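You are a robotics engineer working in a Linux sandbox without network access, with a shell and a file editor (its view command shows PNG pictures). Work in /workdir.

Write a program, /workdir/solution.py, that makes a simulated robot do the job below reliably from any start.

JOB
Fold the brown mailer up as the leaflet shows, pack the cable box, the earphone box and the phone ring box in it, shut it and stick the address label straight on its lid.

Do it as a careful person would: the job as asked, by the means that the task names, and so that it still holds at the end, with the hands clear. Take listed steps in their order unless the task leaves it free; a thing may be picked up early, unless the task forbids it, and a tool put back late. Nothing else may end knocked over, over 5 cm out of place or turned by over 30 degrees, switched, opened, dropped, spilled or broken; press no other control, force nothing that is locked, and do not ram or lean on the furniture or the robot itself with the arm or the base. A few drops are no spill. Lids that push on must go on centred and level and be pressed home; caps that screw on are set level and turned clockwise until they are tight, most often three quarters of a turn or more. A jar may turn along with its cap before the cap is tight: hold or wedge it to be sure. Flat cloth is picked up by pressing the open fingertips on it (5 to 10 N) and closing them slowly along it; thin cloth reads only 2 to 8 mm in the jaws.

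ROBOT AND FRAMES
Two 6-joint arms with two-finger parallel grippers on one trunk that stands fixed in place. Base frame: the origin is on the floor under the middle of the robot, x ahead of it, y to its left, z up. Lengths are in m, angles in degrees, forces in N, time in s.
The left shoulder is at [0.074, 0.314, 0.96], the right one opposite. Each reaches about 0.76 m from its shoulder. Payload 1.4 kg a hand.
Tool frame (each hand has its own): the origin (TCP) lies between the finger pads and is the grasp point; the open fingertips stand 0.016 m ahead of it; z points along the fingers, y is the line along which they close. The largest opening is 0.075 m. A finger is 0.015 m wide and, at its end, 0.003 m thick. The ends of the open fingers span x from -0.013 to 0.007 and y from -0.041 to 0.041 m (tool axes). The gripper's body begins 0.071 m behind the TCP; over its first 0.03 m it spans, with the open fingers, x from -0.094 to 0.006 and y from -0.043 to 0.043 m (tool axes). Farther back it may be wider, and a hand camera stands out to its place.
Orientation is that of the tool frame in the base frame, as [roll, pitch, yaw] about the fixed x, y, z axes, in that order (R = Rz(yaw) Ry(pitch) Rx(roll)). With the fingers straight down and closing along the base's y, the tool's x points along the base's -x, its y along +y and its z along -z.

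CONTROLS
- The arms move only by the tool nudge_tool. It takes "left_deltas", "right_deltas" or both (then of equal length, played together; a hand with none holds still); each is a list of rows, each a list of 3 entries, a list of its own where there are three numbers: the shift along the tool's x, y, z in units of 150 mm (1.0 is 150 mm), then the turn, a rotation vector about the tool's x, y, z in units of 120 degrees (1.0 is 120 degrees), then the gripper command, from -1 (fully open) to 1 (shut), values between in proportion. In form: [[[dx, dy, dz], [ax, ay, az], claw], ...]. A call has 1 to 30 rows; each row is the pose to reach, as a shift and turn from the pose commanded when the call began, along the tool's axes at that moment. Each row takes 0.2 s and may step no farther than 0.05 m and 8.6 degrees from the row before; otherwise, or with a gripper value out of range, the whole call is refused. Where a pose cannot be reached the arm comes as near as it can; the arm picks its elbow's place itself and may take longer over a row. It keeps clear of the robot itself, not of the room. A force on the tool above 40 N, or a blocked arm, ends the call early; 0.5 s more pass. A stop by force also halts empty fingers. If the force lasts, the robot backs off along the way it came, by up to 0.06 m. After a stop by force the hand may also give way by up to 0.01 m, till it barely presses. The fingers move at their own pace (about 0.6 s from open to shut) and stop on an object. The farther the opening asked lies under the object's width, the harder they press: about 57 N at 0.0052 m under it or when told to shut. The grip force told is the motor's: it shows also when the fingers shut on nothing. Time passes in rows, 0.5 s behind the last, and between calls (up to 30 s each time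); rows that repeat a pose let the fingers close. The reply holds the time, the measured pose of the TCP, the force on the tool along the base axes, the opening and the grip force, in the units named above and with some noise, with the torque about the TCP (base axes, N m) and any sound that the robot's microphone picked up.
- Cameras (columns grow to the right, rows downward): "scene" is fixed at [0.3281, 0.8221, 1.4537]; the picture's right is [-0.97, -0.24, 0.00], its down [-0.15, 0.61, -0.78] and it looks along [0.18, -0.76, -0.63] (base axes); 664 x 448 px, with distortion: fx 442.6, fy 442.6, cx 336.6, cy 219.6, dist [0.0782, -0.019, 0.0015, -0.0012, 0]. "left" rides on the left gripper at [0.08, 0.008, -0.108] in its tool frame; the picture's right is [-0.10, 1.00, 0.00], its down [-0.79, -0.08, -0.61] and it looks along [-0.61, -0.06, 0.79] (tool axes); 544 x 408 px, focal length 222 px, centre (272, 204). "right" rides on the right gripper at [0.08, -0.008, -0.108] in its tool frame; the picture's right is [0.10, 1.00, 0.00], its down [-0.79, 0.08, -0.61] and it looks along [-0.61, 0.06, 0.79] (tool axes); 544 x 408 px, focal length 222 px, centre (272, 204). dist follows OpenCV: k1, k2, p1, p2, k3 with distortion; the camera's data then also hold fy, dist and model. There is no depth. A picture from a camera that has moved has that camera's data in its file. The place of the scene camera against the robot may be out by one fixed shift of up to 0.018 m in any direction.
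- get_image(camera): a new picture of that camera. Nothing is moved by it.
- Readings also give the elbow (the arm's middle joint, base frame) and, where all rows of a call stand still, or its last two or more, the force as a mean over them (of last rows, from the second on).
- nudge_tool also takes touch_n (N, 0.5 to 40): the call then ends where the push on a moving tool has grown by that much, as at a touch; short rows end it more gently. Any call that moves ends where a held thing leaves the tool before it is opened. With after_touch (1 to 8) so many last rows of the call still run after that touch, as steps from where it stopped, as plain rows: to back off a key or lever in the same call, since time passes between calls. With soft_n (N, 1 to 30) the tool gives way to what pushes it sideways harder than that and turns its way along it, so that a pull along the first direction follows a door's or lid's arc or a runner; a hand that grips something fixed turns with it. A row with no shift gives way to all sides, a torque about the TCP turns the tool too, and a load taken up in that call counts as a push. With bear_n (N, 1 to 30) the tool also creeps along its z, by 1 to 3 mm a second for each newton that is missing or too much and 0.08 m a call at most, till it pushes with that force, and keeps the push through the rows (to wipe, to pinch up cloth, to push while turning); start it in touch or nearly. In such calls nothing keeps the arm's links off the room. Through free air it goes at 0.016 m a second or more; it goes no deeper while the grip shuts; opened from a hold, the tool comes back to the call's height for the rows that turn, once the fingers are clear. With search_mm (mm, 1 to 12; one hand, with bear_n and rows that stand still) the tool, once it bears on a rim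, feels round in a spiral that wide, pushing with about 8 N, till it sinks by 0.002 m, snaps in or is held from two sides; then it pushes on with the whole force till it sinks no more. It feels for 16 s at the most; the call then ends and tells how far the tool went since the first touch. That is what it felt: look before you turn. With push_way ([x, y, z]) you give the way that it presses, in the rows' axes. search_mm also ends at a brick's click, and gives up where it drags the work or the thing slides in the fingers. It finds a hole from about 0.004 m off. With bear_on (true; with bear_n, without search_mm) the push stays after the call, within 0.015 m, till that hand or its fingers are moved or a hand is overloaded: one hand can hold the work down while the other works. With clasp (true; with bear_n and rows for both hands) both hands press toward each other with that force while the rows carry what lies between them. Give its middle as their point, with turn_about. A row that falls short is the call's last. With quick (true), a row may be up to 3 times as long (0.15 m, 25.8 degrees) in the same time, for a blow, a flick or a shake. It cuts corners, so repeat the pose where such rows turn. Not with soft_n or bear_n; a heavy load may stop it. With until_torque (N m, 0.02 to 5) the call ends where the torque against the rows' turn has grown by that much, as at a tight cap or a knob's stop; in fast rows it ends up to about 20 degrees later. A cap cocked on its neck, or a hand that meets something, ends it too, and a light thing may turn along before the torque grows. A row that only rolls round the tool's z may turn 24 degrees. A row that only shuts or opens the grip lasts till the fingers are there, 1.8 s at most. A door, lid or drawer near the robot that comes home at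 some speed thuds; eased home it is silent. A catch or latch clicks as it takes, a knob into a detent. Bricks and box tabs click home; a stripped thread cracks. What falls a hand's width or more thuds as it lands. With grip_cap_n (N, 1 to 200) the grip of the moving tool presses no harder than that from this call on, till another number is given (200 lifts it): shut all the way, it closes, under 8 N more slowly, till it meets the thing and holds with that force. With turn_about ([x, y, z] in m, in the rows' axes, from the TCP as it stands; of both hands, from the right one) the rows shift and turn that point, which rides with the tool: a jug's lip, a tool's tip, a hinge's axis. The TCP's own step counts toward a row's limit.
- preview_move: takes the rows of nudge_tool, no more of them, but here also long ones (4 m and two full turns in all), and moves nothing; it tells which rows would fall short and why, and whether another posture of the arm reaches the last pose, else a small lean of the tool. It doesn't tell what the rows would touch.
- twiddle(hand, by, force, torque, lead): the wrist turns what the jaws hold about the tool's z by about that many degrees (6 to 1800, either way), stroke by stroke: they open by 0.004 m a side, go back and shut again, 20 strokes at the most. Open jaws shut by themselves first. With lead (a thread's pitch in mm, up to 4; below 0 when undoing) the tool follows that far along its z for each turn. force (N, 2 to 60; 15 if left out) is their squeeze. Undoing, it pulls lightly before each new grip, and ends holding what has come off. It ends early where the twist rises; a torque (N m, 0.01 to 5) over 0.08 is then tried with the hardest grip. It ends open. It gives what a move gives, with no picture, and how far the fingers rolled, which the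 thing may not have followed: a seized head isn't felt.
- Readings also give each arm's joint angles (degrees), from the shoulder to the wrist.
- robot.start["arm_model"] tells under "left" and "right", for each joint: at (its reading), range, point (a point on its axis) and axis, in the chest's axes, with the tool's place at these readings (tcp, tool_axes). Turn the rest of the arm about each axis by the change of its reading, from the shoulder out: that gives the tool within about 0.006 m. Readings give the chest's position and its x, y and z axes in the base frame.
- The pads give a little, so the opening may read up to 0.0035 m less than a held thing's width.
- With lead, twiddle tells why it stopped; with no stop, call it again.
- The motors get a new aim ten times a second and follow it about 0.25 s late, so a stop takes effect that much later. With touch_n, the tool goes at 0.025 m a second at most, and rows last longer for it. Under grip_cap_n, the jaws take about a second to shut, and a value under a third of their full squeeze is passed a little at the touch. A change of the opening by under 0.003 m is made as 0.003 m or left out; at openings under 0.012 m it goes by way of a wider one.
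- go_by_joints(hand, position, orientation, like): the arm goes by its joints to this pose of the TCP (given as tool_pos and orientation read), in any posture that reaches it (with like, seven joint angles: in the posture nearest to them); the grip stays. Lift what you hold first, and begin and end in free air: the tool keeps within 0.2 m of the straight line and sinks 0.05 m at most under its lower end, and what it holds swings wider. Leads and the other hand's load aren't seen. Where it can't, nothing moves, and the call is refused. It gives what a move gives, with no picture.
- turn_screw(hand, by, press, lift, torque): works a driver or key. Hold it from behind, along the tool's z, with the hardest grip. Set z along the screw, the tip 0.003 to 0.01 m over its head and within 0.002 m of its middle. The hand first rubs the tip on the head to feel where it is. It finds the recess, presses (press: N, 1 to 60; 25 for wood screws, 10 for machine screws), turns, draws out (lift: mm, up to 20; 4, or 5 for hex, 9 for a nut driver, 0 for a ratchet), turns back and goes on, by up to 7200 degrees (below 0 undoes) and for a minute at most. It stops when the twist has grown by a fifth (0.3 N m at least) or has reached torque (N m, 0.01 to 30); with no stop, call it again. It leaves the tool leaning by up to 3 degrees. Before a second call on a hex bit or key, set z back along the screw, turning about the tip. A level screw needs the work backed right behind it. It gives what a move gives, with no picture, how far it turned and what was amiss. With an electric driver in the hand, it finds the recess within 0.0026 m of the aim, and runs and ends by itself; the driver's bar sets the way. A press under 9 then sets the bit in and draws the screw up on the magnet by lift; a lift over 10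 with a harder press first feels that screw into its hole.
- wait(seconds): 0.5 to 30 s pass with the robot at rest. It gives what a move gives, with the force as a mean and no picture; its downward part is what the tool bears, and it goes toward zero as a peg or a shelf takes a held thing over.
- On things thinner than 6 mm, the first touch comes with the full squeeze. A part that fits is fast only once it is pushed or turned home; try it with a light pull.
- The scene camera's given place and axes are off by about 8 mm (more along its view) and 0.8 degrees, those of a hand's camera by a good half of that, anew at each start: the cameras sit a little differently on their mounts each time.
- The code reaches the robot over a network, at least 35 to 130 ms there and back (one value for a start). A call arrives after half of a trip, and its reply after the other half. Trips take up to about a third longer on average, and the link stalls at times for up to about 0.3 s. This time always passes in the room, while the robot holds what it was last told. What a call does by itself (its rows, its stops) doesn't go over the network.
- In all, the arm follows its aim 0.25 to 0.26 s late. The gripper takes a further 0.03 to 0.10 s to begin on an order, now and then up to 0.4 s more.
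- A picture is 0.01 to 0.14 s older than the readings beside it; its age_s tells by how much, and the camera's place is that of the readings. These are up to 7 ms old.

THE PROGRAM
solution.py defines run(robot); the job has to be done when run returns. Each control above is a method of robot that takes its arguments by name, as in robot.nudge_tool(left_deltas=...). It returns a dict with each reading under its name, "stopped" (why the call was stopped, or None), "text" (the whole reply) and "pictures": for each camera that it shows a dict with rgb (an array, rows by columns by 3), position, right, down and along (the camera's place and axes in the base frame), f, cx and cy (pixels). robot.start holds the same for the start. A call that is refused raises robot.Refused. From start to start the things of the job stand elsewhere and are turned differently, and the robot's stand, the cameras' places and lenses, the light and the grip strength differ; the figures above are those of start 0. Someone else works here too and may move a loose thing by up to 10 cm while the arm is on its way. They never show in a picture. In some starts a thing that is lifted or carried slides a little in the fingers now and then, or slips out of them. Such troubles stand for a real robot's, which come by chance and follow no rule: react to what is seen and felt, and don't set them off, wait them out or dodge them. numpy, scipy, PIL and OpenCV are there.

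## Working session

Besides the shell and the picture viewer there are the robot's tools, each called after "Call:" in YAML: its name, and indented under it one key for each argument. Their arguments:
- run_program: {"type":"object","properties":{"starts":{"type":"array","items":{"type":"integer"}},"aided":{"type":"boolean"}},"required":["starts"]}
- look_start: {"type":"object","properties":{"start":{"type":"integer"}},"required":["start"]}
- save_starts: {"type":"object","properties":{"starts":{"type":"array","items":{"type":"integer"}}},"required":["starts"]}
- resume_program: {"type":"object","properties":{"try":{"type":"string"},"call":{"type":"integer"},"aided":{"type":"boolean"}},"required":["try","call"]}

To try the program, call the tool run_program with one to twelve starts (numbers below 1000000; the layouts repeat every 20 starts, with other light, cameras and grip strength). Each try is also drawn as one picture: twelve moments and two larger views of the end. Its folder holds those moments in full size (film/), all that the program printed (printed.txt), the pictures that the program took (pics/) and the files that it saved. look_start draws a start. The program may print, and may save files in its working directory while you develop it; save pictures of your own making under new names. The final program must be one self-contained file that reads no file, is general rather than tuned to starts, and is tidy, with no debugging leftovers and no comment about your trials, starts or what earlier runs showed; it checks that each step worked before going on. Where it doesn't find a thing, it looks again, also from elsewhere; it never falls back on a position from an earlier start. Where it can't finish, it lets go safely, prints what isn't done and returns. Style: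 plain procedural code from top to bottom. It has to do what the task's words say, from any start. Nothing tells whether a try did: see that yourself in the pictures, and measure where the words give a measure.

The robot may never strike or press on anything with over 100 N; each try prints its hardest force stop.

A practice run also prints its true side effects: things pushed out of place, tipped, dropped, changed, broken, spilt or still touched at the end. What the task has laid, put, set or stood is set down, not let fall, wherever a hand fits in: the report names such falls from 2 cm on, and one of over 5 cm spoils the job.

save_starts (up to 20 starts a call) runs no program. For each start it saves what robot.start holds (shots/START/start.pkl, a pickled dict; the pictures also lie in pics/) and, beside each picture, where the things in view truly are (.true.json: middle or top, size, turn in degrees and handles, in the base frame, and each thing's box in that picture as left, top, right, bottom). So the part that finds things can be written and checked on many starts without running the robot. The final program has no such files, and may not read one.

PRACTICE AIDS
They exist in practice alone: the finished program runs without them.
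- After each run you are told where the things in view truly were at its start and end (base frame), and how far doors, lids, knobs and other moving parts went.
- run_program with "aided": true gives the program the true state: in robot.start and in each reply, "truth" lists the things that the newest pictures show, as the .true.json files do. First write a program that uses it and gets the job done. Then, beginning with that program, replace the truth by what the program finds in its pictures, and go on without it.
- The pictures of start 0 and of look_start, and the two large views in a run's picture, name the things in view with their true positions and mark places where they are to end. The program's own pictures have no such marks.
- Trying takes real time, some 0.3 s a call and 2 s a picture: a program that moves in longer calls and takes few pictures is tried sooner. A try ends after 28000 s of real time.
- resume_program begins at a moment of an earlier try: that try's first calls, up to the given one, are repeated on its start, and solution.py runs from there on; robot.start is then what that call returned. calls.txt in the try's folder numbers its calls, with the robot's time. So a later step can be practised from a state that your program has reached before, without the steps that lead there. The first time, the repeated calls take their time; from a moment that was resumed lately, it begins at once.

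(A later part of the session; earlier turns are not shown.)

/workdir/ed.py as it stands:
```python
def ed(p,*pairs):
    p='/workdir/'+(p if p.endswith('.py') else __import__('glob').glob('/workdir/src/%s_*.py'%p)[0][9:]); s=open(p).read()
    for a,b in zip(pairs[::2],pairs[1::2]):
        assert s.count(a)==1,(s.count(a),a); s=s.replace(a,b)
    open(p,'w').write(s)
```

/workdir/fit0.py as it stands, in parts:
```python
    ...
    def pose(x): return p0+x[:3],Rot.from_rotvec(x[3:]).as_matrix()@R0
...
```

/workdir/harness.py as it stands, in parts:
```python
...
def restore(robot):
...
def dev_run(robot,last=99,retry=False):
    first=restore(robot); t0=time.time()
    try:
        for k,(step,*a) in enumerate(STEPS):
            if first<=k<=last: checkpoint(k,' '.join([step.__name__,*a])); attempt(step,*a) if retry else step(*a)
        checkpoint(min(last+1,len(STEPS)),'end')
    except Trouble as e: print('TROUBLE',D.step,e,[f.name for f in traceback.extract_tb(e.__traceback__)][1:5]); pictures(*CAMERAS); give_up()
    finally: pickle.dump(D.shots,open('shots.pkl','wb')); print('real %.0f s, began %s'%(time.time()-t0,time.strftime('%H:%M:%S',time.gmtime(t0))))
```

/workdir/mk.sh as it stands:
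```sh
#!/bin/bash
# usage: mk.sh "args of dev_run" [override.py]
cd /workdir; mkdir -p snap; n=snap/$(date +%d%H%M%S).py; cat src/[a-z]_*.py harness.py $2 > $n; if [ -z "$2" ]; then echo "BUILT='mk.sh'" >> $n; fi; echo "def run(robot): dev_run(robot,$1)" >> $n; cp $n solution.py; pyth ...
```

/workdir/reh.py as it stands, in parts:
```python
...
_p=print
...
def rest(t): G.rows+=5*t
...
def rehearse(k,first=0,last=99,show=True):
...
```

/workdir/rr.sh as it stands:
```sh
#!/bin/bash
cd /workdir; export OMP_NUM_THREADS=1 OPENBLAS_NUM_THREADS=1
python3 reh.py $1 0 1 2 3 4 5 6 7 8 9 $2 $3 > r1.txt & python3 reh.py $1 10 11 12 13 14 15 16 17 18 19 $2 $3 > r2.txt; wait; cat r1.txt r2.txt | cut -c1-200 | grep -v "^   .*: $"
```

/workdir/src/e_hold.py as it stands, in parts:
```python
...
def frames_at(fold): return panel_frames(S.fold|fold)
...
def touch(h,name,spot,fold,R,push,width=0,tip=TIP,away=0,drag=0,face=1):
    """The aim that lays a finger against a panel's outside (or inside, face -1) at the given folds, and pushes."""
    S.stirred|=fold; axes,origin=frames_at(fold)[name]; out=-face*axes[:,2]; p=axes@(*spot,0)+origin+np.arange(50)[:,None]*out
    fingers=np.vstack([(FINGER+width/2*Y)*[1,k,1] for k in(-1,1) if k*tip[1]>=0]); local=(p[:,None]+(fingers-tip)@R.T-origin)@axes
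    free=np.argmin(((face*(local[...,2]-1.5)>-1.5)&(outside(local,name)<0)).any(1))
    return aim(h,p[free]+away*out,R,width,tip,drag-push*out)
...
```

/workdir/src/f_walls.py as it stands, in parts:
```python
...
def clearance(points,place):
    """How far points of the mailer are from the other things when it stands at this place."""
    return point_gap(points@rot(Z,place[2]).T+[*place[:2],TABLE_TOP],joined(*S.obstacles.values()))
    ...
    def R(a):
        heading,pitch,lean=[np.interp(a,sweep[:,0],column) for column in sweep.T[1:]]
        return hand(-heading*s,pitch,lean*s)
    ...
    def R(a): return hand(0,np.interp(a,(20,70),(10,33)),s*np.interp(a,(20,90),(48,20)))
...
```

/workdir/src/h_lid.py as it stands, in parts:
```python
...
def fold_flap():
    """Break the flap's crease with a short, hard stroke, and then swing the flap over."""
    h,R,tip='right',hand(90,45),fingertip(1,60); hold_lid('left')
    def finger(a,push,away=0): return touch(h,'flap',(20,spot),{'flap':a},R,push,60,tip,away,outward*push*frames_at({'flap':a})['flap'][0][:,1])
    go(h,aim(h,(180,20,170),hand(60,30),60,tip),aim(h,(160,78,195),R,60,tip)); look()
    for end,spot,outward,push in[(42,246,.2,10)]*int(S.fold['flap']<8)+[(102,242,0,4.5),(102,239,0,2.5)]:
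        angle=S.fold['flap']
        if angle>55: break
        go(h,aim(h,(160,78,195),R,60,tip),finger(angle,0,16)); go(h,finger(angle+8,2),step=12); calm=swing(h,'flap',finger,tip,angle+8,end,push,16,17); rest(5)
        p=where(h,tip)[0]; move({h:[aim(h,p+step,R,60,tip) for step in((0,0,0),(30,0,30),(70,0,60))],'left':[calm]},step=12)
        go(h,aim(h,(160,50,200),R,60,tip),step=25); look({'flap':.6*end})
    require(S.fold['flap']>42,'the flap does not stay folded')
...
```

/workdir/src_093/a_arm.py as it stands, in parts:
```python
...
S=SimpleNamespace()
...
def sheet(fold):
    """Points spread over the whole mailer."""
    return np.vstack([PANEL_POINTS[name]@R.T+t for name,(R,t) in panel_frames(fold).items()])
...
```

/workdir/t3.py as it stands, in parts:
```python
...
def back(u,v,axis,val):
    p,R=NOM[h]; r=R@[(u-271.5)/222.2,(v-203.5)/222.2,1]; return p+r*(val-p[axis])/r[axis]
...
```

```bash
cd /workdir; cat > m3.py <<'E'
import sys; sys.argv=['x']
exec(open('reh.py').read().split("if __name__")[0])
_b=best
def best(o,m):
    o=list(o); r=_b(o,m)
    if sys._getframe(1).f_code.co_name=='drag' and np.shape(r[0])==(3,) and len(r)==8:
        pts=sheet(S.fold); k=[i for i,x in enumerate(o) if x is r][0]; _p(G.k,'start',S.place,round(clearance(pts,S.place)),'route',k,np.array(m(r)),'goal',r[-1],'plain',np.array(m(_b(o[:27],m))))
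    return r
for k in(2,6,12,17,0,5): rehearse(k,2,2,False)
E
python3 m3.py
```

```text
2 start [ 359.   29. -118.] -2 route 31 [15 15 15 15 15 15 15 15] goal [325.  -0. -90.] plain [-2. -1.  0.  4.  7.  4. 12. 15.]
6 start [ 303.   51. -109.] -5 route 9 [ 3.  6.  7.  9. 11. 15. 15. 15.] goal [ 275.   30. -100.] plain [ 3.  6.  7.  9. 11. 15. 15. 15.]
12 start [382. -59. -68.] -8 route 68 [13. 15. 15. 15. 15. 15. 15. 15.] goal [315. -10. -90.] plain [12. 15. 15. 15. 15. 15. 15. 15.]
17 start [ 415.   28. -111.] 1 route 9 [15 15 15 15 15 15 15 15] goal [335.  10. -90.] plain [15 15 15 15 15 15 15 15]
0 start [ 441.    9. -123.] 22 route 0 [15 15 15 15 15 15 15 15] goal [335.  40. -90.] plain [15 15 15 15 15 15 15 15]
5 start [ 360.  -32. -121.] 34 route 0 [15 15 15 15 15 15 15 15] goal [335.   0. -90.] plain [15 15 15 15 15 15 15 15]
```

```bash
cd /workdir; python3 - <<'E'
from ed import ed
ed('h',"for step in((0,0,0),(30,0,30),(70,0,60))]","for step in((0,0,0),(25,8,30),(65,35,55))]")
ed('harness.py',"first=restore(robot); t0=time.time()","first=restore(robot); t0=time.time(); last=last if last>=0 else first-last-1")
E
./rr.sh 19-19 | grep -c fold_flap; grep fold_flap r1.txt r2.txt | head -4; grep -E "== (6|10|13|19|23) " runs/093_start{28,32,35,38,22,21,30}/log.txt | cut -c6-70 | tr '\n' ';'; echo "STEPS=[(globals()[f.__name__],*a) for f,*a in STEPS]" > x0.py; ./mk.sh -1,False x0.py
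```

```text
20
r1.txt:0 t=576 fold_flap [385  50 -90]: slack r 2@fold_flap:39
r1.txt:1 t=551 fold_flap TROUBLE the right hand cannot reach its place ['fold_flap', 'aim']
r1.txt:2 t=548 fold_flap TROUBLE the right hand cannot reach its place ['fold_flap', 'aim']
r1.txt:3 t=570 fold_flap [385  30 -90]: slack r 3@fold_flap:39
093_start28/log.txt:== 6 fold_front call 146 t 158;093_start32/log.txt:== 6 fold_front call 162 t 174;093_start32/log.txt:== 10 roll_side left call 291 t 359;093_start35/log.txt:== 6 fold_front call 146 t 163;093_start35/log.txt:== 10 roll_side left call 275 t 352;093_start35/log.txt:== 13 roll_side right call 422 t 537;093_start35/log.txt:== 19 fold_flap call 657 t 731;093_start38/log.txt:== 6 fold_front call 164 t 160;093_start38/log.txt:== 10 roll_side left call 293 t 336;093_start38/log.txt:== 13 roll_side right call 414 t 471;093_start38/log.txt:== 19 fold_flap call 643 t 643;093_start38/log.txt:== 23 stick_label call 809 t 776;093_start22/log.txt:== 6 fold_front call 182 t 179;093_start22/log.txt:== 10 roll_side left call 311 t 354;093_start22/log.txt:== 13 roll_side right call 438 t 496;093_start22/log.txt:== 19 fold_flap call 657 t 658;093_start22/log.txt:== 23 stick_label call 827 t 795;093_start21/log.txt:== 6 fold_front call 162 t 174;093_start21/log.txt:== 10 roll_side left call 291 t 352;093_start21/log.txt:== 13 roll_side right call 412 t 490;093_start21/log.txt:== 19 fold_flap call 621 t 650;093_start21/log.txt:== 23 stick_label call 806 t 805;093_start30/log.txt:== 6 fold_front call 162 t 176;093_start30/log.txt:== 10 roll_side left call 291 t 353;093_start30/log.txt:== 13 roll_side right call 446 t 531;093_start30/log.txt:== 19 fold_flap call 665 t 697;093_start30/log.txt:== 23 stick_label call 920 t 906;
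```

Call:
resume_program:
  try: "093_start28"
  call: 146
  aided: true

```text
start 28: the program ran to its end; ended at 188 s after 28 calls; force stops 0; side effects: ob box front is still touched; picture: runs/097_start28/film.png
truly, at the start (base frame, m): brown mailer middle [0.29, 0.091, 0.751], turned -91.0 degrees; cable box middle [0.415, 0.383, 0.762], turned 149.0 degrees; brown mailer inside top [0.294, 0.091, 0.753], turned -91.0 degrees; earphone box middle [0.458, 0.447, 0.762], turned 141.0 degrees; phone ring box middle [0.502, 0.512, 0.762], turned 152.0 degrees; address label middle [0.411, -0.265, 0.825], turned -90.0 degrees; brown mailer right outer wall middle [0.288, -0.027, 0.751], turned to -0.0 degrees (shut 90.0, open 0.0); brown mailer right front ear middle [0.21, -0.016, 0.751], turned to -0.0 degrees (shut 90.0, open 0.0); brown mailer front wall middle [0.21, 0.092, 0.751], turned to -0.0 degrees (shut 90.0, open 0.0); brown mailer right wall top middle [0.288, -0.059, 0.751], turned to -0.0 degrees (shut 90.0, open 0.0); brown mailer right back ear middle [0.368, -0.018, 0.751], turned to 0.0 degrees (shut 90.0, open 0.0); brown mailer back wall middle [0.371, 0.09, 0.751], turned to -0.0 degrees (shut 90.0, open 0.0); brown mailer right inner wall middle [0.288, -0.091, 0.751], turned to -0.0 degrees (shut 90.0, open 0.0); brown mailer left front ear middle [0.212, 0.199, 0.751], turned to -0.0 degrees (shut 90.0, open 0.0); brown mailer left outer wall middle [0.292, 0.208, 0.751], turned to -0.0 degrees (shut 90.0, open 0.0); brown mailer right lid wing middle [0.448, -0.009, 0.751], turned to 0.0 degrees (shut 90.0, open 0.0)
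truly, at the end (base frame, m): brown mailer middle [0.398, 0.03, 0.755], turned -102.0 degrees; cable box middle [0.415, 0.383, 0.762], turned 149.0 degrees; brown mailer inside top [0.402, 0.029, 0.756], turned -102.0 degrees; earphone box middle [0.458, 0.447, 0.762], turned 141.0 degrees; phone ring box middle [0.502, 0.512, 0.762], turned 152.0 degrees; address label middle [0.411, -0.265, 0.825], turned -90.0 degrees; brown mailer right front ear middle [0.33, -0.066, 0.784], turned to 0.0 degrees (shut 90.0, open 0.0); brown mailer front wall middle [0.351, 0.039, 0.786], turned to 94.8 degrees (shut 90.0, open 0.0); brown mailer right outer wall middle [0.374, -0.085, 0.754], turned to 0.7 degrees (shut 90.0, open 0.0); brown mailer right wall top middle [0.368, -0.117, 0.755], turned to -0.0 degrees (shut 90.0, open 0.0); brown mailer right back ear middle [0.437, -0.088, 0.777], turned to 0.9 degrees (shut 90.0, open 0.0); brown mailer back wall middle [0.46, 0.017, 0.779], turned to 69.1 degrees (shut 90.0, open 0.0); brown mailer right inner wall middle [0.362, -0.148, 0.755], turned to -0.0 degrees (shut 90.0, open 0.0); brown mailer right lid wing middle [0.471, -0.086, 0.851], turned to 0.1 degrees (shut 90.0, open 0.0); brown mailer lid middle [0.491, 0.01, 0.851], turned to 0.3 degrees (shut 90.0, open 0.0); brown mailer left front ear middle [0.373, 0.145, 0.785], turned to 1.4 degrees (shut 90.0, open 0.0)
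truly, parts that move: brown mailer right outer wall turns from 90 (shut) to 0 (open) degrees: -0 at the start, -0 to 0.7 on the way, 0.7 at the end; brown mailer right front ear turns from 90 (shut) to 0 (open) degrees: -0 at the start, -0 to -0 on the way, 0 at the end; brown mailer front wall turns from 90 (shut) to 0 (open) degrees: -0 at the start, -0 to 94.8 on the way, 94.8 at the end; brown mailer right wall top turns from 90 (shut) to 0 (open) degrees: -0 at the start, -0 to -0 on the way, -0 at the end; brown mailer right back ear turns from 90 (shut) to 0 (open) degrees: 0 at the start, -1.1 to 0.9 on the way, 0.9 at the end; brown mailer back wall turns from 90 (shut) to 0 (open) degrees: -0 at the start, -0 to 78.6 on the way, 69.1 at the end; brown mailer right inner wall turns from 90 (shut) to 0 (open) degrees: -0 at the start, -0 to -0 on the way, -0 at the end; brown mailer left front ear turns from 90 (shut) to 0 (open) degrees: -0 at the start, -0 to 1.5 on the way, 1.4 at the end
resumed /workdir/st/n_157.50_0_-0.pkl
== 6 fold_front call 147 t 159
  0 rock 301/11 [305  99 -89] e [-8 12  2] tilt=71(-2) front=0(+8) 
  1 take_wall 224/6 [305  99 -89] e [-8 12  2] tilt=71(-3) back=71(-4) 
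  2 fold_front 150/1 [ 398   30 -102] e [-5 16  3] tilt=3(-2) front=95(+3) 
== 7 end call 174 t 188
real 46 s, began 17:34:21
```

```bash
cd /workdir; python3 - <<'E'
from ed import ed
ed('h',"for step in((0,0,0),(25,8,30),(65,35,55))]","for step in((0,0,0),(25,0,22),(80,0,36))]")
E
./rr.sh 19-19 | grep  fold_flap;  ./mk.sh -1,False x0.py
```

```text
0 t=575 fold_flap [385  50 -90]: slack r 3@fold_flap:38
1 t=572 fold_flap [400  30 -90]: slack r 0@fold_flap:38
2 t=569 fold_flap [400  30 -90]: slack r 0@fold_flap:38
6 t=568 fold_flap [385  60 -90]: slack r 2@fold_flap:38
7 t=567 fold_flap [385  40 -90]: slack r 4@fold_flap:38
8 t=567 fold_flap [385  60 -90]: slack r 2@fold_flap:38
11 t=568 fold_flap [385  60 -90]: slack r 2@fold_flap:38
12 t=569 fold_flap [400  30 -90]: slack r 0@fold_flap:38
```

Call:
resume_program:
  try: "093_start35"
  call: 657
  aided: true

```text
start 35: the program ran to its end; ended at 837 s after 141 calls; force stops 0; side effects: ob box lid is still touched; ob box left dust is still touched; picture: runs/098_start35/film.png
truly, at the start (base frame, m): brown mailer middle [0.249, -0.083, 0.751], turned -104.0 degrees; cable box middle [0.235, 0.235, 0.762], turned 80.0 degrees; brown mailer inside top [0.253, -0.084, 0.753], turned -104.0 degrees; earphone box middle [0.311, 0.217, 0.762], turned 72.0 degrees; phone ring box middle [0.386, 0.199, 0.762], turned 83.0 degrees; address label middle [0.361, -0.465, 0.825], turned -90.0 degrees; brown mailer left inner wall middle [0.291, 0.093, 0.751], turned to -0.0 degrees (shut 90.0, open 0.0); brown mailer left wall top middle [0.284, 0.063, 0.751], turned to -0.0 degrees (shut 90.0, open 0.0); brown mailer left outer wall middle [0.276, 0.031, 0.751], turned to -0.0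 degrees (shut 90.0, open 0.0); brown mailer left back ear middle [0.351, 0.003, 0.751], turned to 0.0 degrees (shut 90.0, open 0.0); picking tray middle [0.311, 0.217, 0.757], turned 77.0 degrees; brown mailer left front ear middle [0.197, 0.04, 0.751], turned to -0.0 degrees (shut 90.0, open 0.0); brown mailer left lid wing middle [0.427, -0.025, 0.751], turned to 0.0 degrees (shut 90.0, open 0.0); brown mailer right back ear middle [0.3, -0.206, 0.751], turned to 0.0 degrees (shut 90.0, open 0.0); brown mailer back wall middle [0.327, -0.102, 0.751], turned to -0.0 degrees (shut 90.0, open 0.0); brown mailer right outer wall middle [0.221, -0.197, 0.751], turned to -0.0 degrees (shut 90.0, open 0.0)
truly, at the end (base frame, m): brown mailer middle [0.389, 0.028, 0.751], turned -102.0 degrees; cable box middle [0.402, 0.064, 0.761], turned -13.0 degrees; brown mailer inside top [0.393, 0.028, 0.753], turned -102.0 degrees; earphone box middle [0.413, 0.001, 0.761], turned 78.0 degrees; phone ring box middle [0.372, 0.011, 0.761], turned 76.0 degrees; address label middle [0.361, -0.465, 0.825], turned -90.0 degrees; brown mailer left lid wing middle [0.459, 0.114, 0.86], turned to 0.4 degrees (shut 90.0, open 0.0); brown mailer left wall top middle [0.407, 0.112, 0.81], turned to 80.5 degrees (shut 90.0, open 0.0); brown mailer lid middle [0.439, 0.018, 0.859], turned to 0.1 degrees (shut 90.0, open 0.0); brown mailer left inner wall middle [0.406, 0.108, 0.782], turned to 98.7 degrees (shut 90.0, open 0.0); brown mailer left outer wall middle [0.408, 0.115, 0.781], turned to 89.6 degrees (shut 90.0, open 0.0); brown mailer back wall middle [0.44, 0.018, 0.781], turned to 90.2 degrees (shut 90.0, open 0.0); brown mailer tuck flap middle [0.423, 0.021, 0.928], turned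 to 41.0 degrees (shut 90.0, open 0.0); brown mailer right lid wing middle [0.42, -0.078, 0.86], turned to -1.3 degrees (shut 90.0, open 0.0); brown mailer front wall middle [0.339, 0.039, 0.78], turned to 90.5 degrees (shut 90.0, open 0.0); brown mailer right wall top middle [0.372, -0.055, 0.81], turned to 88.0 degrees (shut 90.0, open 0.0)
truly, parts that move: brown mailer left inner wall turns from 90 (shut) to 0 (open) degrees: -0 at the start, -0 to 112.3 on the way, 98.7 at the end; brown mailer left wall top turns from 90 (shut) to 0 (open) degrees: -0 at the start, -0.2 to 85.4 on the way, 80.5 at the end; brown mailer left outer wall turns from 90 (shut) to 0 (open) degrees: -0 at the start, -1 to 90.8 on the way, 89.6 at the end; brown mailer left back ear turns from 90 (shut) to 0 (open) degrees: 0 at the start, -77.6 to 172 on the way, 89.5 at the end; brown mailer left front ear turns from 90 (shut) to 0 (open) degrees: -0 at the start, -0 to 172 on the way, 89.5 at the end; brown mailer left lid wing turns from 90 (shut) to 0 (open) degrees: 0 at the start, 0 to 0.4 on the way, 0.4 at the end; brown mailer right back ear turns from 90 (shut) to 0 (open) degrees: 0 at the start, -77.6 to 168.4 on the way, 89.5 at the end; brown mailer back wall turns from 90 (shut) to 0 (open) degrees: -0 at the start, -0 to 162.2 on the way, 90.2 at the end
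resumed /workdir/st/n_730.90_-0_-0.pkl
== 19 fold_flap call 658 t 732
  0 hold_lid 155/27 [ 391   29 -101] e [-9 -1  0] front=91(+1) back=90(-1) lbe=90(+0) lfe=90(+0) lo=90(-0) lt=80(+2) li=99(-3) 
  1 fold_flap 114/8 [ 389   30 -101] e [-6 -2  0] ro=90(-2) rt=88(-4) 
   peek 2 fold_flap [ 391   28 -102] z752 tilt 0 flap=34
  3 fold_flap 128/6 [ 389   28 -102] e [-6 -1  0] flap=32(-2) 
   peek 4 fold_flap [ 390   29 -102] z751 tilt 0 flap=66
  5 fold_flap 122/7 [ 389   28 -102] e [-7 -2  0] flap=41(+3) 
   peek 6 fold_flap [ 389   29 -102] z752 tilt 0 flap=72
== 20 end call 798 t 837
real 212 s, began 17:59:16
```

Call:
resume_program:
  try: "093_start38"
  call: 809
  aided: true

```text
start 38: the program ran to its end; ended at 843 s after 82 calls; force stops 0; side effects: none; picture: runs/099_start38/film.png
truly, at the start (base frame, m): brown mailer middle [0.229, -0.068, 0.751], turned -92.0 degrees; cable box middle [0.383, 0.415, 0.762], turned 9.0 degrees; brown mailer inside top [0.233, -0.068, 0.753], turned -92.0 degrees; earphone box middle [0.391, 0.338, 0.762], turned 1.0 degrees; phone ring box middle [0.399, 0.26, 0.762], turned 12.0 degrees; address label middle [0.361, -0.365, 0.825], turned -90.0 degrees; brown mailer back wall middle [0.309, -0.07, 0.751], turned to -0.0 degrees (shut 90.0, open 0.0); brown mailer left back ear middle [0.31, 0.038, 0.751], turned to 0.0 degrees (shut 90.0, open 0.0); brown mailer left outer wall middle [0.232, 0.05, 0.751], turned to -0.0 degrees (shut 90.0, open 0.0); brown mailer lid middle [0.388, -0.072, 0.751], turned to -0.0 degrees (shut 90.0, open 0.0); brown mailer front wall middle [0.148, -0.065, 0.751], turned to -0.0 degrees (shut 90.0, open 0.0); brown mailer right back ear middle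 [0.305, -0.177, 0.751], turned to 0.0 degrees (shut 90.0, open 0.0); brown mailer left lid wing middle [0.391, 0.026, 0.751], turned to 0.0 degrees (shut 90.0, open 0.0); brown mailer left wall top middle [0.233, 0.082, 0.751], turned to -0.0 degrees (shut 90.0, open 0.0); brown mailer right outer wall middle [0.225, -0.185, 0.751], turned to -0.0 degrees (shut 90.0, open 0.0); brown mailer left front ear middle [0.152, 0.042, 0.751], turned to -0.0 degrees (shut 90.0, open 0.0)
truly, at the end (base frame, m): brown mailer middle [0.398, 0.05, 0.751], turned -94.0 degrees; address label middle [0.4, 0.035, 0.809], turned -93.0 degrees; label feeder middle [0.405, -0.365, 0.787], turned -90.0 degrees; picking tray middle [0.392, 0.338, 0.757], turned 7.0 degrees; brown mailer left wall top middle [0.403, 0.135, 0.81], turned to 83.4 degrees (shut 90.0, open 0.0); brown mailer left outer wall middle [0.403, 0.138, 0.781], turned to 89.6 degrees (shut 90.0, open 0.0); brown mailer left inner wall middle [0.403, 0.131, 0.782], turned to 95.8 degrees (shut 90.0, open 0.0); brown mailer left lid wing middle [0.403, 0.122, 0.787], turned to 103.3 degrees (shut 90.0, open 0.0); brown mailer right wall top middle [0.392, -0.035, 0.81], turned to 86.6 degrees (shut 90.0, open 0.0); brown mailer right outer wall middle [0.392, -0.039, 0.781], turned to 89.5 degrees (shut 90.0, open 0.0); brown mailer front wall middle [0.346, 0.053, 0.78], turned to 89.3 degrees (shut 90.0, open 0.0); brown mailer right inner wall middle [0.393, -0.031, 0.782], turned to 92.7 degrees (shut 90.0, open 0.0); brown mailer lid middle [0.398, 0.05, 0.807], turned to 91.5 degrees (shut 90.0, open 0.0); brown mailer back wall middle [0.448, 0.047, 0.781], turned to 91.2 degrees (shut 90.0, open 0.0)
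truly, parts that move: brown mailer back wall turns from 90 (shut) to 0 (open) degrees: -0 at the start, -0 to 161.9 on the way, 91.2 at the end; brown mailer left back ear turns from 90 (shut) to 0 (open) degrees: 0 at the start, -43.7 to 172 on the way, 89.5 at the end; brown mailer left outer wall turns from 90 (shut) to 0 (open) degrees: -0 at the start, -4.1 to 90.8 on the way, 89.6 at the end; brown mailer lid turns from 90 (shut) to 0 (open) degrees: -0 at the start, -1.9 to 91.5 on the way, 91.5 at the end; brown mailer front wall turns from 90 (shut) to 0 (open) degrees: -0 at the start, -0 to 97.9 on the way, 89.3 at the end; brown mailer right back ear turns from 90 (shut) to 0 (open) degrees: 0 at the start, -76.5 to 172 on the way, 89.5 at the end; brown mailer left lid wing turns from 90 (shut) to 0 (open) degrees: 0 at the start, 0 to 172 on the way, 103.3 at the end; brown mailer left wall top turns from 90 (shut) to 0 (open) degrees: -0 at the start, -0.1 to 87.5 on the way, 83.4 at the end
resumed /workdir/st/n_776.00_-0_0.pkl
== 23 stick_label call 810 t 777
  0 label 103/2 [ 344 -383  -93   75] e [-17 -18  -3] tilt 0 
  1 label 78/4 [ 345 -383  -93   75] e [-16 -18  -3] tilt 0 
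  2 lay_label 127/3 [398  50 -94] e [  6 -18  -3] front=89(+0) back=91(+0) lid=92(-1) flap=88(+3) lo=90(+1) lt=83(+1) li=96(-1) lw=103(-2) rfe=90(+1) ro=90(+3) rt=87(-2) ri=93(+2) rw=103(-0) 
  3 held  32/0 [ 0.6 -4.3  1.8]
   tilt 30
   label off [ 1.  1. -0.  0.] 110 0
== 24 end call 891 t 842
real 104 s, began 18:25:58
```

```bash
cd /workdir; grep -E "fold_flap|swing" runs/098_start35/trace.txt | sed -E 's/ +/ /g; s/w[0-9.]+//g' | awk 'NR<22 || (NR>=30 && NR<48)'
```

```text
669 fold_flap:915 l [-61 52 98] F[-1 0 -1]  r [160 108 195] F[ 0 -1 0] 
674 fold_flap:919 l [-61 51 98] F[-1 1 0]  r [ 21 105 197] F[0 2 1] 
676 fold_flap:919 l [-61 51 98] F[-1 0 0]  r [ 21 83 193] F[ 2 1 -1] 
678 swing:904 l [-62 52 98] F[ 0 -7 0]  r [ 22 60 189] F[0 9 1] 
680 swing:904 l [-62 53 98] F[ 2 -5 0]  r [ 21 32 182] F[-2 4 2] 
682 swing:904 l [-62 55 98] F[ 0 -3 0]  r [ 28 19 176] F[-1 1 3] 
683 fold_flap:919 l [-62 55 98] F[ 0 -2 0]  r [ 28 19 177] F[0 1 4] 
686 fold_flap:920 l [-61 53 98] F[0 0 0]  r [109 20 217] F[-1 0 0] 
688 fold_flap:921 l [-61 53 98] F[0 0 0]  r [161 78 199] F[ 0 -1 -1] 
693 fold_flap:919 l [-62 51 98] F[0 1 0]  r [ 21 83 201] F[0 0 0] 
695 fold_flap:919 l [-61 51 98] F[-1 0 0]  r [ 22 67 189] F[-2 4 3] 
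697 swing:904 l [-62 52 98] F[ 0 -2 1]  r [ 22 59 181] F[-1 3 3] 
699 swing:904 l [-62 52 98] F[-1 0 0]  r [ 22 57 178] F[2 1 4] 
701 swing:904 l [-61 51 98] F[ 0 -2 2]  r [ 19 63 175] F[1 1 7] 
703 swing:904 l [-60 51 98] F[ 0 -1 0]  r [ 19 66 173] F[1 2 7] 
705 swing:904 l [-61 51 98] F[0 0 0]  r [ 19 66 172] F[-1 1 9] 
707 swing:904 l [-61 51 98] F[-1 0 1]  r [ 22 69 169] F[ 1 0 11] 
709 swing:904 l [-60 50 98] F[-1 -2 1]  r [ 21 75 169] F[ 2 1 15] 
711 swing:904 l [-60 50 98] F[-1 1 1]  r [ 22 75 168] F[ 1 1 17] 
713 swing:904 l [-60 50 98] F[-1 1 0]  r [ 22 75 168] F[ 2 1 16] 
715 swing:904 l [-60 50 98] F[-1 1 1]  r [ 22 75 168] F[ 1 2 16] 
733 swing:904 l [-60 50 98] F[1 1 0]  r [ 22 75 168] F[ 1 0 17] 
735 swing:904 l [-60 50 98] F[ 0 2 -1]  r [ 22 75 168] F[ 1 1 16] 
736 fold_flap:919 l [-60 50 98] F[0 1 1]  r [ 22 75 168] F[ 1 1 16] 
739 fold_flap:920 l [-61 51 98] F[-1 0 -1]  r [ 99 76 200] F[-1 0 0] 
741 fold_flap:921 l [-61 51 98] F[-1 -1 0]  r [160 81 199] F[0 1 0] 
746 fold_flap:919 l [-62 51 99] F[0 0 0]  r [ 22 77 198] F[ 2 -2 0] 
748 fold_flap:919 l [-62 51 99] F[ 0 -1 0]  r [ 24 64 183] F[-1 2 2] 
750 swing:904 l [-63 51 98] F[ 0 -3 1]  r [ 23 61 178] F[-1 2 4] 
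752 swing:904 l [-61 51 99] F[-1 1 1]  r [ 19 63 174] F[0 4 4] 
754 swing:904 l [-61 50 99] F[-1 -1 0]  r [ 18 67 173] F[1 1 6] 
756 swing:904 l [-61 51 99] F[-1 -2 1]  r [ 19 67 171] F[0 1 7] 
758 swing:904 l [-61 51 98] F[-2 -2 4]  r [ 20 70 169] F[1 0 7] 
760 swing:904 l [-60 51 98] F[-2 0 1]  r [ 20 71 169] F[ 1 2 12] 
762 swing:904 l [-60 51 98] F[-1 1 0]  r [ 23 75 167] F[ 1 1 14] 
764 swing:904 l [-60 50 98] F[-1 0 0]  r [ 23 74 167] F[ 0 1 16] 
766 swing:904 l [-60 50 98] F[ 0 -1 0]  r [ 24 74 166] F[ 2 0 16] 
768 swing:904 l [-60 50 98] F[-1 -1 0]  r [ 24 74 166] F[ 1 0 16] 
770 swing:904 l [-60 50 98] F[0 0 0]  r [ 24 74 166] F[ 0 0 16] 
```

```bash
cd /workdir; python3 - <<'E'
from ed import ed
ed('h','''    """Fold a panel of the lid; the push follows how far the finger trails, and the other hand pushes back."""
''','''    """Fold a panel of the lid; the push follows how far the finger trails or slips, and the other hand pushes back."""
''',"reached=angle; origin","reached,slip=angle,0; origin",
"""end); goal=finger(angle,push); p=(goal.pose[0]+goal.pose[1]@tip-origin)@frame
        force=-.7*push*frames_at({name:angle})[name][0][:,2]*[1,1,0]
""","""end); normal=frames_at({name:angle})[name][0][:,2]
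        outward=push*(lean+np.sin(np.radians(max(angle-reached-stride,0))))+.15*slip
        goal=finger(angle,push,drag=outward*np.cross(normal,axis)); p=(goal.pose[0]+goal.pose[1]@tip-origin)@frame; force=-.7*push*normal*[1,1,0]
""","push,most,stride):","push,most,stride,lean=0):",
"reached=angle-np.degrees(lag)\n","reached=angle-np.degrees(lag); slip=np.linalg.norm(wanted)-np.linalg.norm(got)\n",
"def finger(a,push,away=0): return touch(h,'flap',(20,spot),{'flap':a},R,push,60,tip,away,outward*push*frames_at({'flap':a})['flap'][0][:,1])","def finger(a,push,away=0,drag=0): return touch(h,'flap',(20,spot),{'flap':a},R,push,60,tip,away,drag)",
"for end,spot,outward,push in[(42,246,.2,10)]*int(S.fold['flap']<8)+[(102,242,0,4.5),(102,239,0,2.5)]:","for end,spot,push in[(42,246,10)]*int(S.fold['flap']<8)+[(102,244,5),(102,243,3)]:",
"end,push,16,17); rest(5)","end,push,16,17,.18); rest(5)",
"def finger(a,push,away=0): return touch(h,name,(112*s,158),{name:a},R(a),push,60,tip,away)","def finger(a,push,away=0,drag=0): return touch(h,name,(112*s,158),{name:a},R(a),push,60,tip,away,drag)")
E
python3 reh.py 19-21 1 15; ./mk.sh -3,False x0.py
```

```text
1 t=598 fold_flap [400  30 -90]: slack r 0@fold_flap:39
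15 t=590 
```

Call:
resume_program:
  try: "093_start35"
  call: 657
  aided: true

```text
start 35: the program ran to its end; ended at 817 s after 108 calls; force stops 0; side effects: ob box lid is still touched; ob box right dust is still touched; ob box left dust is still touched; picture: runs/100_start35/film.png
truly, at the start (base frame, m): brown mailer middle [0.249, -0.083, 0.751], turned -104.0 degrees; cable box middle [0.235, 0.235, 0.762], turned 80.0 degrees; brown mailer inside top [0.253, -0.084, 0.753], turned -104.0 degrees; earphone box middle [0.311, 0.217, 0.762], turned 72.0 degrees; phone ring box middle [0.386, 0.199, 0.762], turned 83.0 degrees; address label middle [0.361, -0.465, 0.825], turned -90.0 degrees; brown mailer left inner wall middle [0.291, 0.093, 0.751], turned to -0.0 degrees (shut 90.0, open 0.0); brown mailer left wall top middle [0.284, 0.063, 0.751], turned to -0.0 degrees (shut 90.0, open 0.0); brown mailer left outer wall middle [0.276, 0.031, 0.751], turned to -0.0 degrees (shut 90.0, open 0.0); brown mailer left back ear middle [0.351, 0.003, 0.751], turned to 0.0 degrees (shut 90.0, open 0.0); picking tray middle [0.311, 0.217, 0.757], turned 77.0 degrees; brown mailer left front ear middle [0.197, 0.04, 0.751], turned to -0.0 degrees (shut 90.0, open 0.0); brown mailer left lid wing middle [0.427, -0.025, 0.751], turned to 0.0 degrees (shut 90.0, open 0.0); brown mailer right back ear middle [0.3, -0.206, 0.751], turned to 0.0 degrees (shut 90.0, open 0.0); brown mailer back wall middle [0.327, -0.102, 0.751], turned to -0.0 degrees (shut 90.0, open 0.0); brown mailer right outer wall middle [0.221, -0.197, 0.751], turned to -0.0 degrees (shut 90.0, open 0.0)
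truly, at the end (base frame, m): brown mailer middle [0.387, 0.028, 0.752], turned -103.0 degrees; phone ring box middle [0.369, 0.011, 0.762], turned 76.0 degrees; address label middle [0.361, -0.465, 0.825], turned -90.0 degrees; brown mailer left lid wing middle [0.446, 0.072, 0.861], turned to 172.0 degrees (shut 90.0, open 0.0); brown mailer right lid wing middle [0.422, -0.038, 0.86], turned to 172.0 degrees (shut 90.0, open 0.0); brown mailer right wall top middle [0.367, -0.055, 0.81], turned to 88.0 degrees (shut 90.0, open 0.0); brown mailer lid middle [0.437, 0.016, 0.86], turned to -0.6 degrees (shut 90.0, open 0.0); brown mailer left wall top middle [0.405, 0.111, 0.811], turned to 80.5 degrees (shut 90.0, open 0.0); brown mailer right inner wall middle [0.368, -0.051, 0.782], turned to 91.3 degrees (shut 90.0, open 0.0); brown mailer right outer wall middle [0.367, -0.058, 0.781], turned to 89.5 degrees (shut 90.0, open 0.0); brown mailer tuck flap middle [0.415, 0.021, 0.921], turned to 64.4 degrees (shut 90.0, open 0.0); brown mailer left inner wall middle [0.404, 0.107, 0.784], turned to 98.7 degrees (shut 90.0, open 0.0); brown mailer left outer wall middle [0.406, 0.114, 0.782], turned to 89.6 degrees (shut 90.0, open 0.0); brown mailer back wall middle [0.437, 0.017, 0.782], turned to 90.0 degrees (shut 90.0, open 0.0); brown mailer front wall middle [0.336, 0.039, 0.781], turned to 90.5 degrees (shut 90.0, open 0.0); picking tray middle [0.311, 0.218, 0.757], turned 77.0 degrees
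truly, parts that move: brown mailer left inner wall turns from 90 (shut) to 0 (open) degrees: -0 at the start, -0 to 98.7 on the way, 98.7 at the end; brown mailer left wall top turns from 90 (shut) to 0 (open) degrees: -0 at the start, -0 to 80.5 on the way, 80.5 at the end; brown mailer left outer wall turns from 90 (shut) to 0 (open) degrees: -0 at the start, -0 to 89.6 on the way, 89.6 at the end; brown mailer left back ear turns from 90 (shut) to 0 (open) degrees: 0 at the start, 0 to 0 on the way, 0 at the end; brown mailer left front ear turns from 90 (shut) to 0 (open) degrees: -0 at the start, -0 to -0 on the way, -0 at the end; brown mailer left lid wing turns from 90 (shut) to 0 (open) degrees: 0 at the start, 0 to 172 on the way, 172 at the end; brown mailer right back ear turns from 90 (shut) to 0 (open) degrees: 0 at the start, 0 to 0 on the way, 0 at the end; brown mailer back wall turns from 90 (shut) to 0 (open) degrees: -0 at the start, -0 to 90.5 on the way, 90 at the end
resumed /workdir/st/n_730.90_-0_-0.pkl
== 19 fold_flap call 658 t 732
  0 hold_lid 150/24 [ 391   29 -101] e [-9 -1  0] front=91(+1) back=90(-1) lo=90(-0) lt=80(+2) li=99(-3) 
  1 fold_flap 113/6 [ 390   30 -101] e [-7 -2  0] ro=90(-2) rt=88(-3) 
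   peek 2 fold_flap [ 388   28 -102] z751 tilt 0 flap=38
  3 fold_flap 123/6 [ 388   28 -102] e [-7 -2  0] flap=35(-3) 
   peek 4 fold_flap [ 389   28 -102] z752 tilt 0 flap=111
  5 fold_flap 115/5 [ 390   27 -102] e [-8 -1  0] flap=64(+1) 
== 20 fold_wing right call 713 t 783
  6 fold_wing 86/6 [ 390   27 -102] e [-7 -1  1] ri=91(+4) 
  7 fold_wing 99/17 [ 388   27 -102] e [-8 -1  0] rw=172(+3) 
== 21 fold_wing left call 738 t 799
  8 fold_wing 102/18 [ 389   28 -103] e [-9  0  0] 
  9 fold_wing 102/15 [ 387   28 -103] e [-9  0  1] lw=172(+2) 
== 22 end call 765 t 817
real 189 s, began 18:42:11
```

```bash
cd /workdir; ./mk.sh 99,True
```

```text
(no output)
```

Call:
run_program:
  starts: [22,24,25,27,29,31,32,33,34,36,37,39]
  aided: true

```text
start 22: the program ran to its end; ended at 838 s after 924 calls; force stops 0; side effects: none; picture: runs/101_start22/film.png
truly, at the start (base frame, m): brown mailer middle [0.359, 0.029, 0.751], turned -118.0 degrees; cable box middle [0.357, 0.289, 0.762], turned 142.0 degrees; brown mailer inside top [0.362, 0.027, 0.753], turned -118.0 degrees; earphone box middle [0.408, 0.349, 0.762], turned 134.0 degrees; phone ring box middle [0.459, 0.408, 0.762], turned 145.0 degrees; address label middle [0.461, -0.365, 0.825], turned -90.0 degrees; brown mailer left front ear middle [0.338, 0.161, 0.751], turned to -0.0 degrees (shut 90.0, open 0.0); brown mailer left wall top middle [0.428, 0.162, 0.751], turned to -0.0 degrees (shut 90.0, open 0.0); brown mailer left inner wall middle [0.443, 0.19, 0.751], turned to -0.0 degrees (shut 90.0, open 0.0); brown mailer left outer wall middle [0.413, 0.133, 0.751], turned to -0.0 degrees (shut 90.0, open 0.0); picking tray middle [0.408, 0.349, 0.757], turned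 139.0 degrees; brown mailer front wall middle [0.288, 0.066, 0.751], turned to 0.0 degrees (shut 90.0, open 0.0); label feeder middle [0.505, -0.365, 0.787], turned -90.0 degrees; brown mailer left back ear middle [0.478, 0.088, 0.751], turned to 0.0 degrees (shut 90.0, open 0.0); left drawer of the table middle [0.448, 0.26, 0.655], slid to 0.0 (shut 0.0, open 0.31); brown mailer back wall middle [0.43, -0.008, 0.751], turned to -0.0 degrees (shut 90.0, open 0.0)
truly, at the end (base frame, m): address label middle [0.409, 0.015, 0.809], turned -108.0 degrees; picking tray middle [0.401, 0.353, 0.757], turned 136.0 degrees; label feeder middle [0.505, -0.365, 0.787], turned -90.0 degrees; brown mailer left wall top middle [0.429, 0.112, 0.81], turned to 87.4 degrees (shut 90.0, open 0.0); brown mailer left outer wall middle [0.43, 0.115, 0.781], turned to 89.5 degrees (shut 90.0, open 0.0); brown mailer left inner wall middle [0.428, 0.108, 0.782], turned to 91.9 degrees (shut 90.0, open 0.0); brown mailer right wall top middle [0.386, -0.053, 0.81], turned to 88.6 degrees (shut 90.0, open 0.0); brown mailer left lid wing middle [0.427, 0.099, 0.787], turned to 103.3 degrees (shut 90.0, open 0.0); brown mailer right outer wall middle [0.385, -0.056, 0.781], turned to 89.5 degrees (shut 90.0, open 0.0); brown mailer right inner wall middle [0.387, -0.049, 0.781], turned to 90.7 degrees (shut 90.0, open 0.0); brown mailer front wall middle [0.357, 0.042, 0.78], turned to 89.3 degrees (shut 90.0, open 0.0); brown mailer lid middle [0.408, 0.029, 0.807], turned to 91.5 degrees (shut 90.0, open 0.0); right drawer of the table middle [0.448, -0.34, 0.655], slid to 0.0 (shut 0.0, open 0.31); left drawer of the table middle [0.448, 0.26, 0.655], slid to 0.0 (shut 0.0, open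 0.31); brown mailer back wall middle [0.457, 0.017, 0.781], turned to 91.2 degrees (shut 90.0, open 0.0)
truly, parts that move: brown mailer left front ear turns from 90 (shut) to 0 (open) degrees: -0 at the start, -0 to 172 on the way, 89.5 at the end; brown mailer left wall top turns from 90 (shut) to 0 (open) degrees: -0 at the start, -0.2 to 91.6 on the way, 87.4 at the end; brown mailer left inner wall turns from 90 (shut) to 0 (open) degrees: -0 at the start, -0 to 105.8 on the way, 91.9 at the end; brown mailer left outer wall turns from 90 (shut) to 0 (open) degrees: -0 at the start, -2.1 to 90.8 on the way, 89.5 at the end; brown mailer front wall turns from 90 (shut) to 0 (open) degrees: 0 at the start, 0 to 97.8 on the way, 89.3 at the end; brown mailer left back ear turns from 90 (shut) to 0 (open) degrees: 0 at the start, -76.7 to 172 on the way, 89.5 at the end; left drawer of the table slides from 0 (shut) to 310 (open) mm: 0 at the start, 0 to 0 on the way, 0 at the end; brown mailer back wall turns from 90 (shut) to 0 (open) degrees: -0 at the start, -0 to 161.9 on the way, 91.2 at the end
real 1459 s, began 18:47:02

start 24: the program ran to its end; ended at 620 s after 619 calls; force stops 0; side effects: none; picture: runs/101_start24/film.png
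truly, at the start (base frame, m): brown mailer middle [0.274, -0.079, 0.751], turned -81.0 degrees; cable box middle [0.29, 0.231, 0.762], turned 160.0 degrees; brown mailer inside top [0.278, -0.079, 0.753], turned -81.0 degrees; earphone box middle [0.321, 0.303, 0.762], turned 152.0 degrees; phone ring box middle [0.352, 0.375, 0.762], turned 163.0 degrees; address label middle [0.361, -0.415, 0.825], turned -90.0 degrees; picking tray middle [0.321, 0.303, 0.757], turned 157.0 degrees; brown mailer front wall middle [0.195, -0.092, 0.751], turned to 0.0 degrees (shut 90.0, open 0.0); brown mailer left inner wall middle [0.245, 0.1, 0.751], turned to -0.0 degrees (shut 90.0, open 0.0); brown mailer back wall middle [0.353, -0.067, 0.751], turned to -0.0 degrees (shut 90.0, open 0.0); brown mailer left outer wall middle [0.255, 0.037, 0.751], turned to -0.0 degrees (shut 90.0, open 0.0); brown mailer left wall top middle [0.25, 0.068, 0.751], turned to -0.0 degrees (shut 90.0, open 0.0); brown mailer right outer wall middle [0.292, -0.196, 0.751], turned to -0.0 degrees (shut 90.0, open 0.0); brown mailer left front ear middle [0.179, 0.014, 0.751], turned to -0.0 degrees (shut 90.0, open 0.0); brown mailer right front ear middle [0.213, -0.198, 0.751], turned to -0.0 degrees (shut 90.0, open 0.0); brown mailer left back ear middle [0.335, 0.039, 0.751], turned to 0.0 degrees (shut 90.0, open 0.0)
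truly, at the end (base frame, m): brown mailer middle [0.389, -0.069, 0.751], turned -98.0 degrees; cable box middle [0.4, -0.032, 0.761], turned 170.0 degrees; brown mailer inside top [0.393, -0.069, 0.753], turned -98.0 degrees; earphone box middle [0.321, 0.303, 0.762], turned 152.0 degrees; phone ring box middle [0.352, 0.375, 0.762], turned 163.0 degrees; address label middle [0.361, -0.415, 0.825], turned -90.0 degrees; picking tray middle [0.321, 0.303, 0.757], turned 157.0 degrees; brown mailer right lid wing middle [0.427, -0.173, 0.86], turned to -1.4 degrees (shut 90.0, open 0.0); label feeder middle [0.405, -0.415, 0.787], turned -90.0 degrees; brown mailer right wall top middle [0.376, -0.153, 0.809], turned to 90.7 degrees (shut 90.0, open 0.0); brown mailer right outer wall middle [0.376, -0.156, 0.781], turned to 89.5 degrees (shut 90.0, open 0.0); brown mailer right inner wall middle [0.377, -0.149, 0.781], turned to 88.6 degrees (shut 90.0, open 0.0); brown mailer tuck flap middle [0.442, -0.076, 0.935], turned to 0.9 degrees (shut 90.0, open 0.0); brown mailer lid middle [0.441, -0.076, 0.859], turned to -1.0 degrees (shut 90.0, open 0.0); brown mailer front wall middle [0.338, -0.061, 0.78], turned to 90.0 degrees (shut 90.0, open 0.0); brown mailer back wall middle [0.44, -0.076, 0.781], turned to 89.9 degrees (shut 90.0, open 0.0)
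truly, parts that move: brown mailer front wall turns from 90 (shut) to 0 (open) degrees: 0 at the start, 0 to 97.7 on the way, 90 at the end; brown mailer left inner wall turns from 90 (shut) to 0 (open) degrees: -0 at the start, -0 to 111.7 on the way, 93.6 at the end; brown mailer back wall turns from 90 (shut) to 0 (open) degrees: -0 at the start, -0 to 161.9 on the way, 89.9 at the end; brown mailer left outer wall turns from 90 (shut) to 0 (open) degrees: -0 at the start, -1 to 90.5 on the way, 89.5 at the end; brown mailer left wall top turns from 90 (shut) to 0 (open) degrees: -0 at the start, -0.3 to 92.4 on the way, 85.7 at the end; brown mailer right outer wall turns from 90 (shut) to 0 (open) degrees: -0 at the start, -0 to 90.8 on the way, 89.5 at the end; brown mailer left front ear turns from 90 (shut) to 0 (open) degrees: -0 at the start, -0 to 172 on the way, 89.4 at the end; brown mailer right front ear turns from 90 (shut) to 0 (open) degrees: -0 at the start, -1.4 to 171.2 on the way, 89.4 at the end
TROUBLE 16 pack did not work ['attempt']
real 1096 s, began 18:47:02

start 25: the program ran to its end; ended at 619 s after 541 calls; force stops 1, the hardest at 40 N; side effects: none; picture: runs/101_start25/film.png
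truly, at the start (base frame, m): brown mailer middle [0.36, -0.032, 0.751], turned -121.0 degrees; cable box middle [0.485, 0.415, 0.762], turned -43.0 degrees; brown mailer inside top [0.364, -0.034, 0.753], turned -121.0 degrees; earphone box middle [0.429, 0.361, 0.762], turned -51.0 degrees; phone ring box middle [0.373, 0.306, 0.762], turned -40.0 degrees; address label middle [0.408, -0.407, 0.825], turned -89.0 degrees; brown mailer left front ear middle [0.349, 0.101, 0.751], turned to -0.0 degrees (shut 90.0, open 0.0); brown mailer left inner wall middle [0.455, 0.123, 0.751], turned to -0.0 degrees (shut 90.0, open 0.0); brown mailer left wall top middle [0.438, 0.096, 0.751], turned to -0.0 degrees (shut 90.0, open 0.0); brown mailer left outer wall middle [0.422, 0.069, 0.751], turned to -0.0 degrees (shut 90.0, open 0.0); brown mailer right front ear middle [0.237, -0.082, 0.751], turned to -0.0 degrees (shut 90.0, open 0.0); brown mailer right outer wall middle [0.299, -0.132, 0.751], turned to -0.0 degrees (shut 90.0, open 0.0); picking tray middle [0.429, 0.361, 0.757], turned -46.0 degrees; brown mailer right wall top middle [0.283, -0.16, 0.751], turned to -0.0 degrees (shut 90.0, open 0.0); brown mailer front wall middle [0.292, 0.01, 0.751], turned to 0.0 degrees (shut 90.0, open 0.0); brown mailer right inner wall middle [0.266, -0.187, 0.751], turned to -0.0 degrees (shut 90.0, open 0.0)
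truly, at the end (base frame, m): brown mailer middle [0.414, -0.098, 0.752], turned -97.0 degrees; cable box middle [0.485, 0.415, 0.762], turned -43.0 degrees; earphone box middle [0.429, 0.361, 0.762], turned -51.0 degrees; phone ring box middle [0.373, 0.306, 0.762], turned -40.0 degrees; address label middle [0.408, -0.407, 0.825], turned -89.0 degrees; brown mailer right lid wing middle [0.457, -0.202, 0.86], turned to 16.0 degrees (shut 90.0, open 0.0); brown mailer right front ear middle [0.335, -0.197, 0.774], turned to -1.4 degrees (shut 90.0, open 0.0); brown mailer right inner wall middle [0.392, -0.278, 0.752], turned to 0.0 degrees (shut 90.0, open 0.0); brown mailer right wall top middle [0.396, -0.247, 0.752], turned to 0.2 degrees (shut 90.0, open 0.0); label feeder middle [0.452, -0.406, 0.787], turned -89.0 degrees; picking tray middle [0.429, 0.361, 0.757], turned -46.0 degrees; brown mailer right outer wall middle [0.4, -0.215, 0.751], turned to -0.0 degrees (shut 90.0, open 0.0); brown mailer tuck flap middle [0.481, -0.106, 0.934], turned to 0.9 degrees (shut 90.0, open 0.0); brown mailer right back ear middle [0.471, -0.207, 0.778], turned to -44.2 degrees (shut 90.0, open 0.0); brown mailer lid middle [0.475, -0.106, 0.859], turned to -0.4 degrees (shut 90.0, open 0.0); brown mailer front wall middle [0.347, -0.09, 0.775], turned to 56.5 degrees (shut 90.0, open 0.0)
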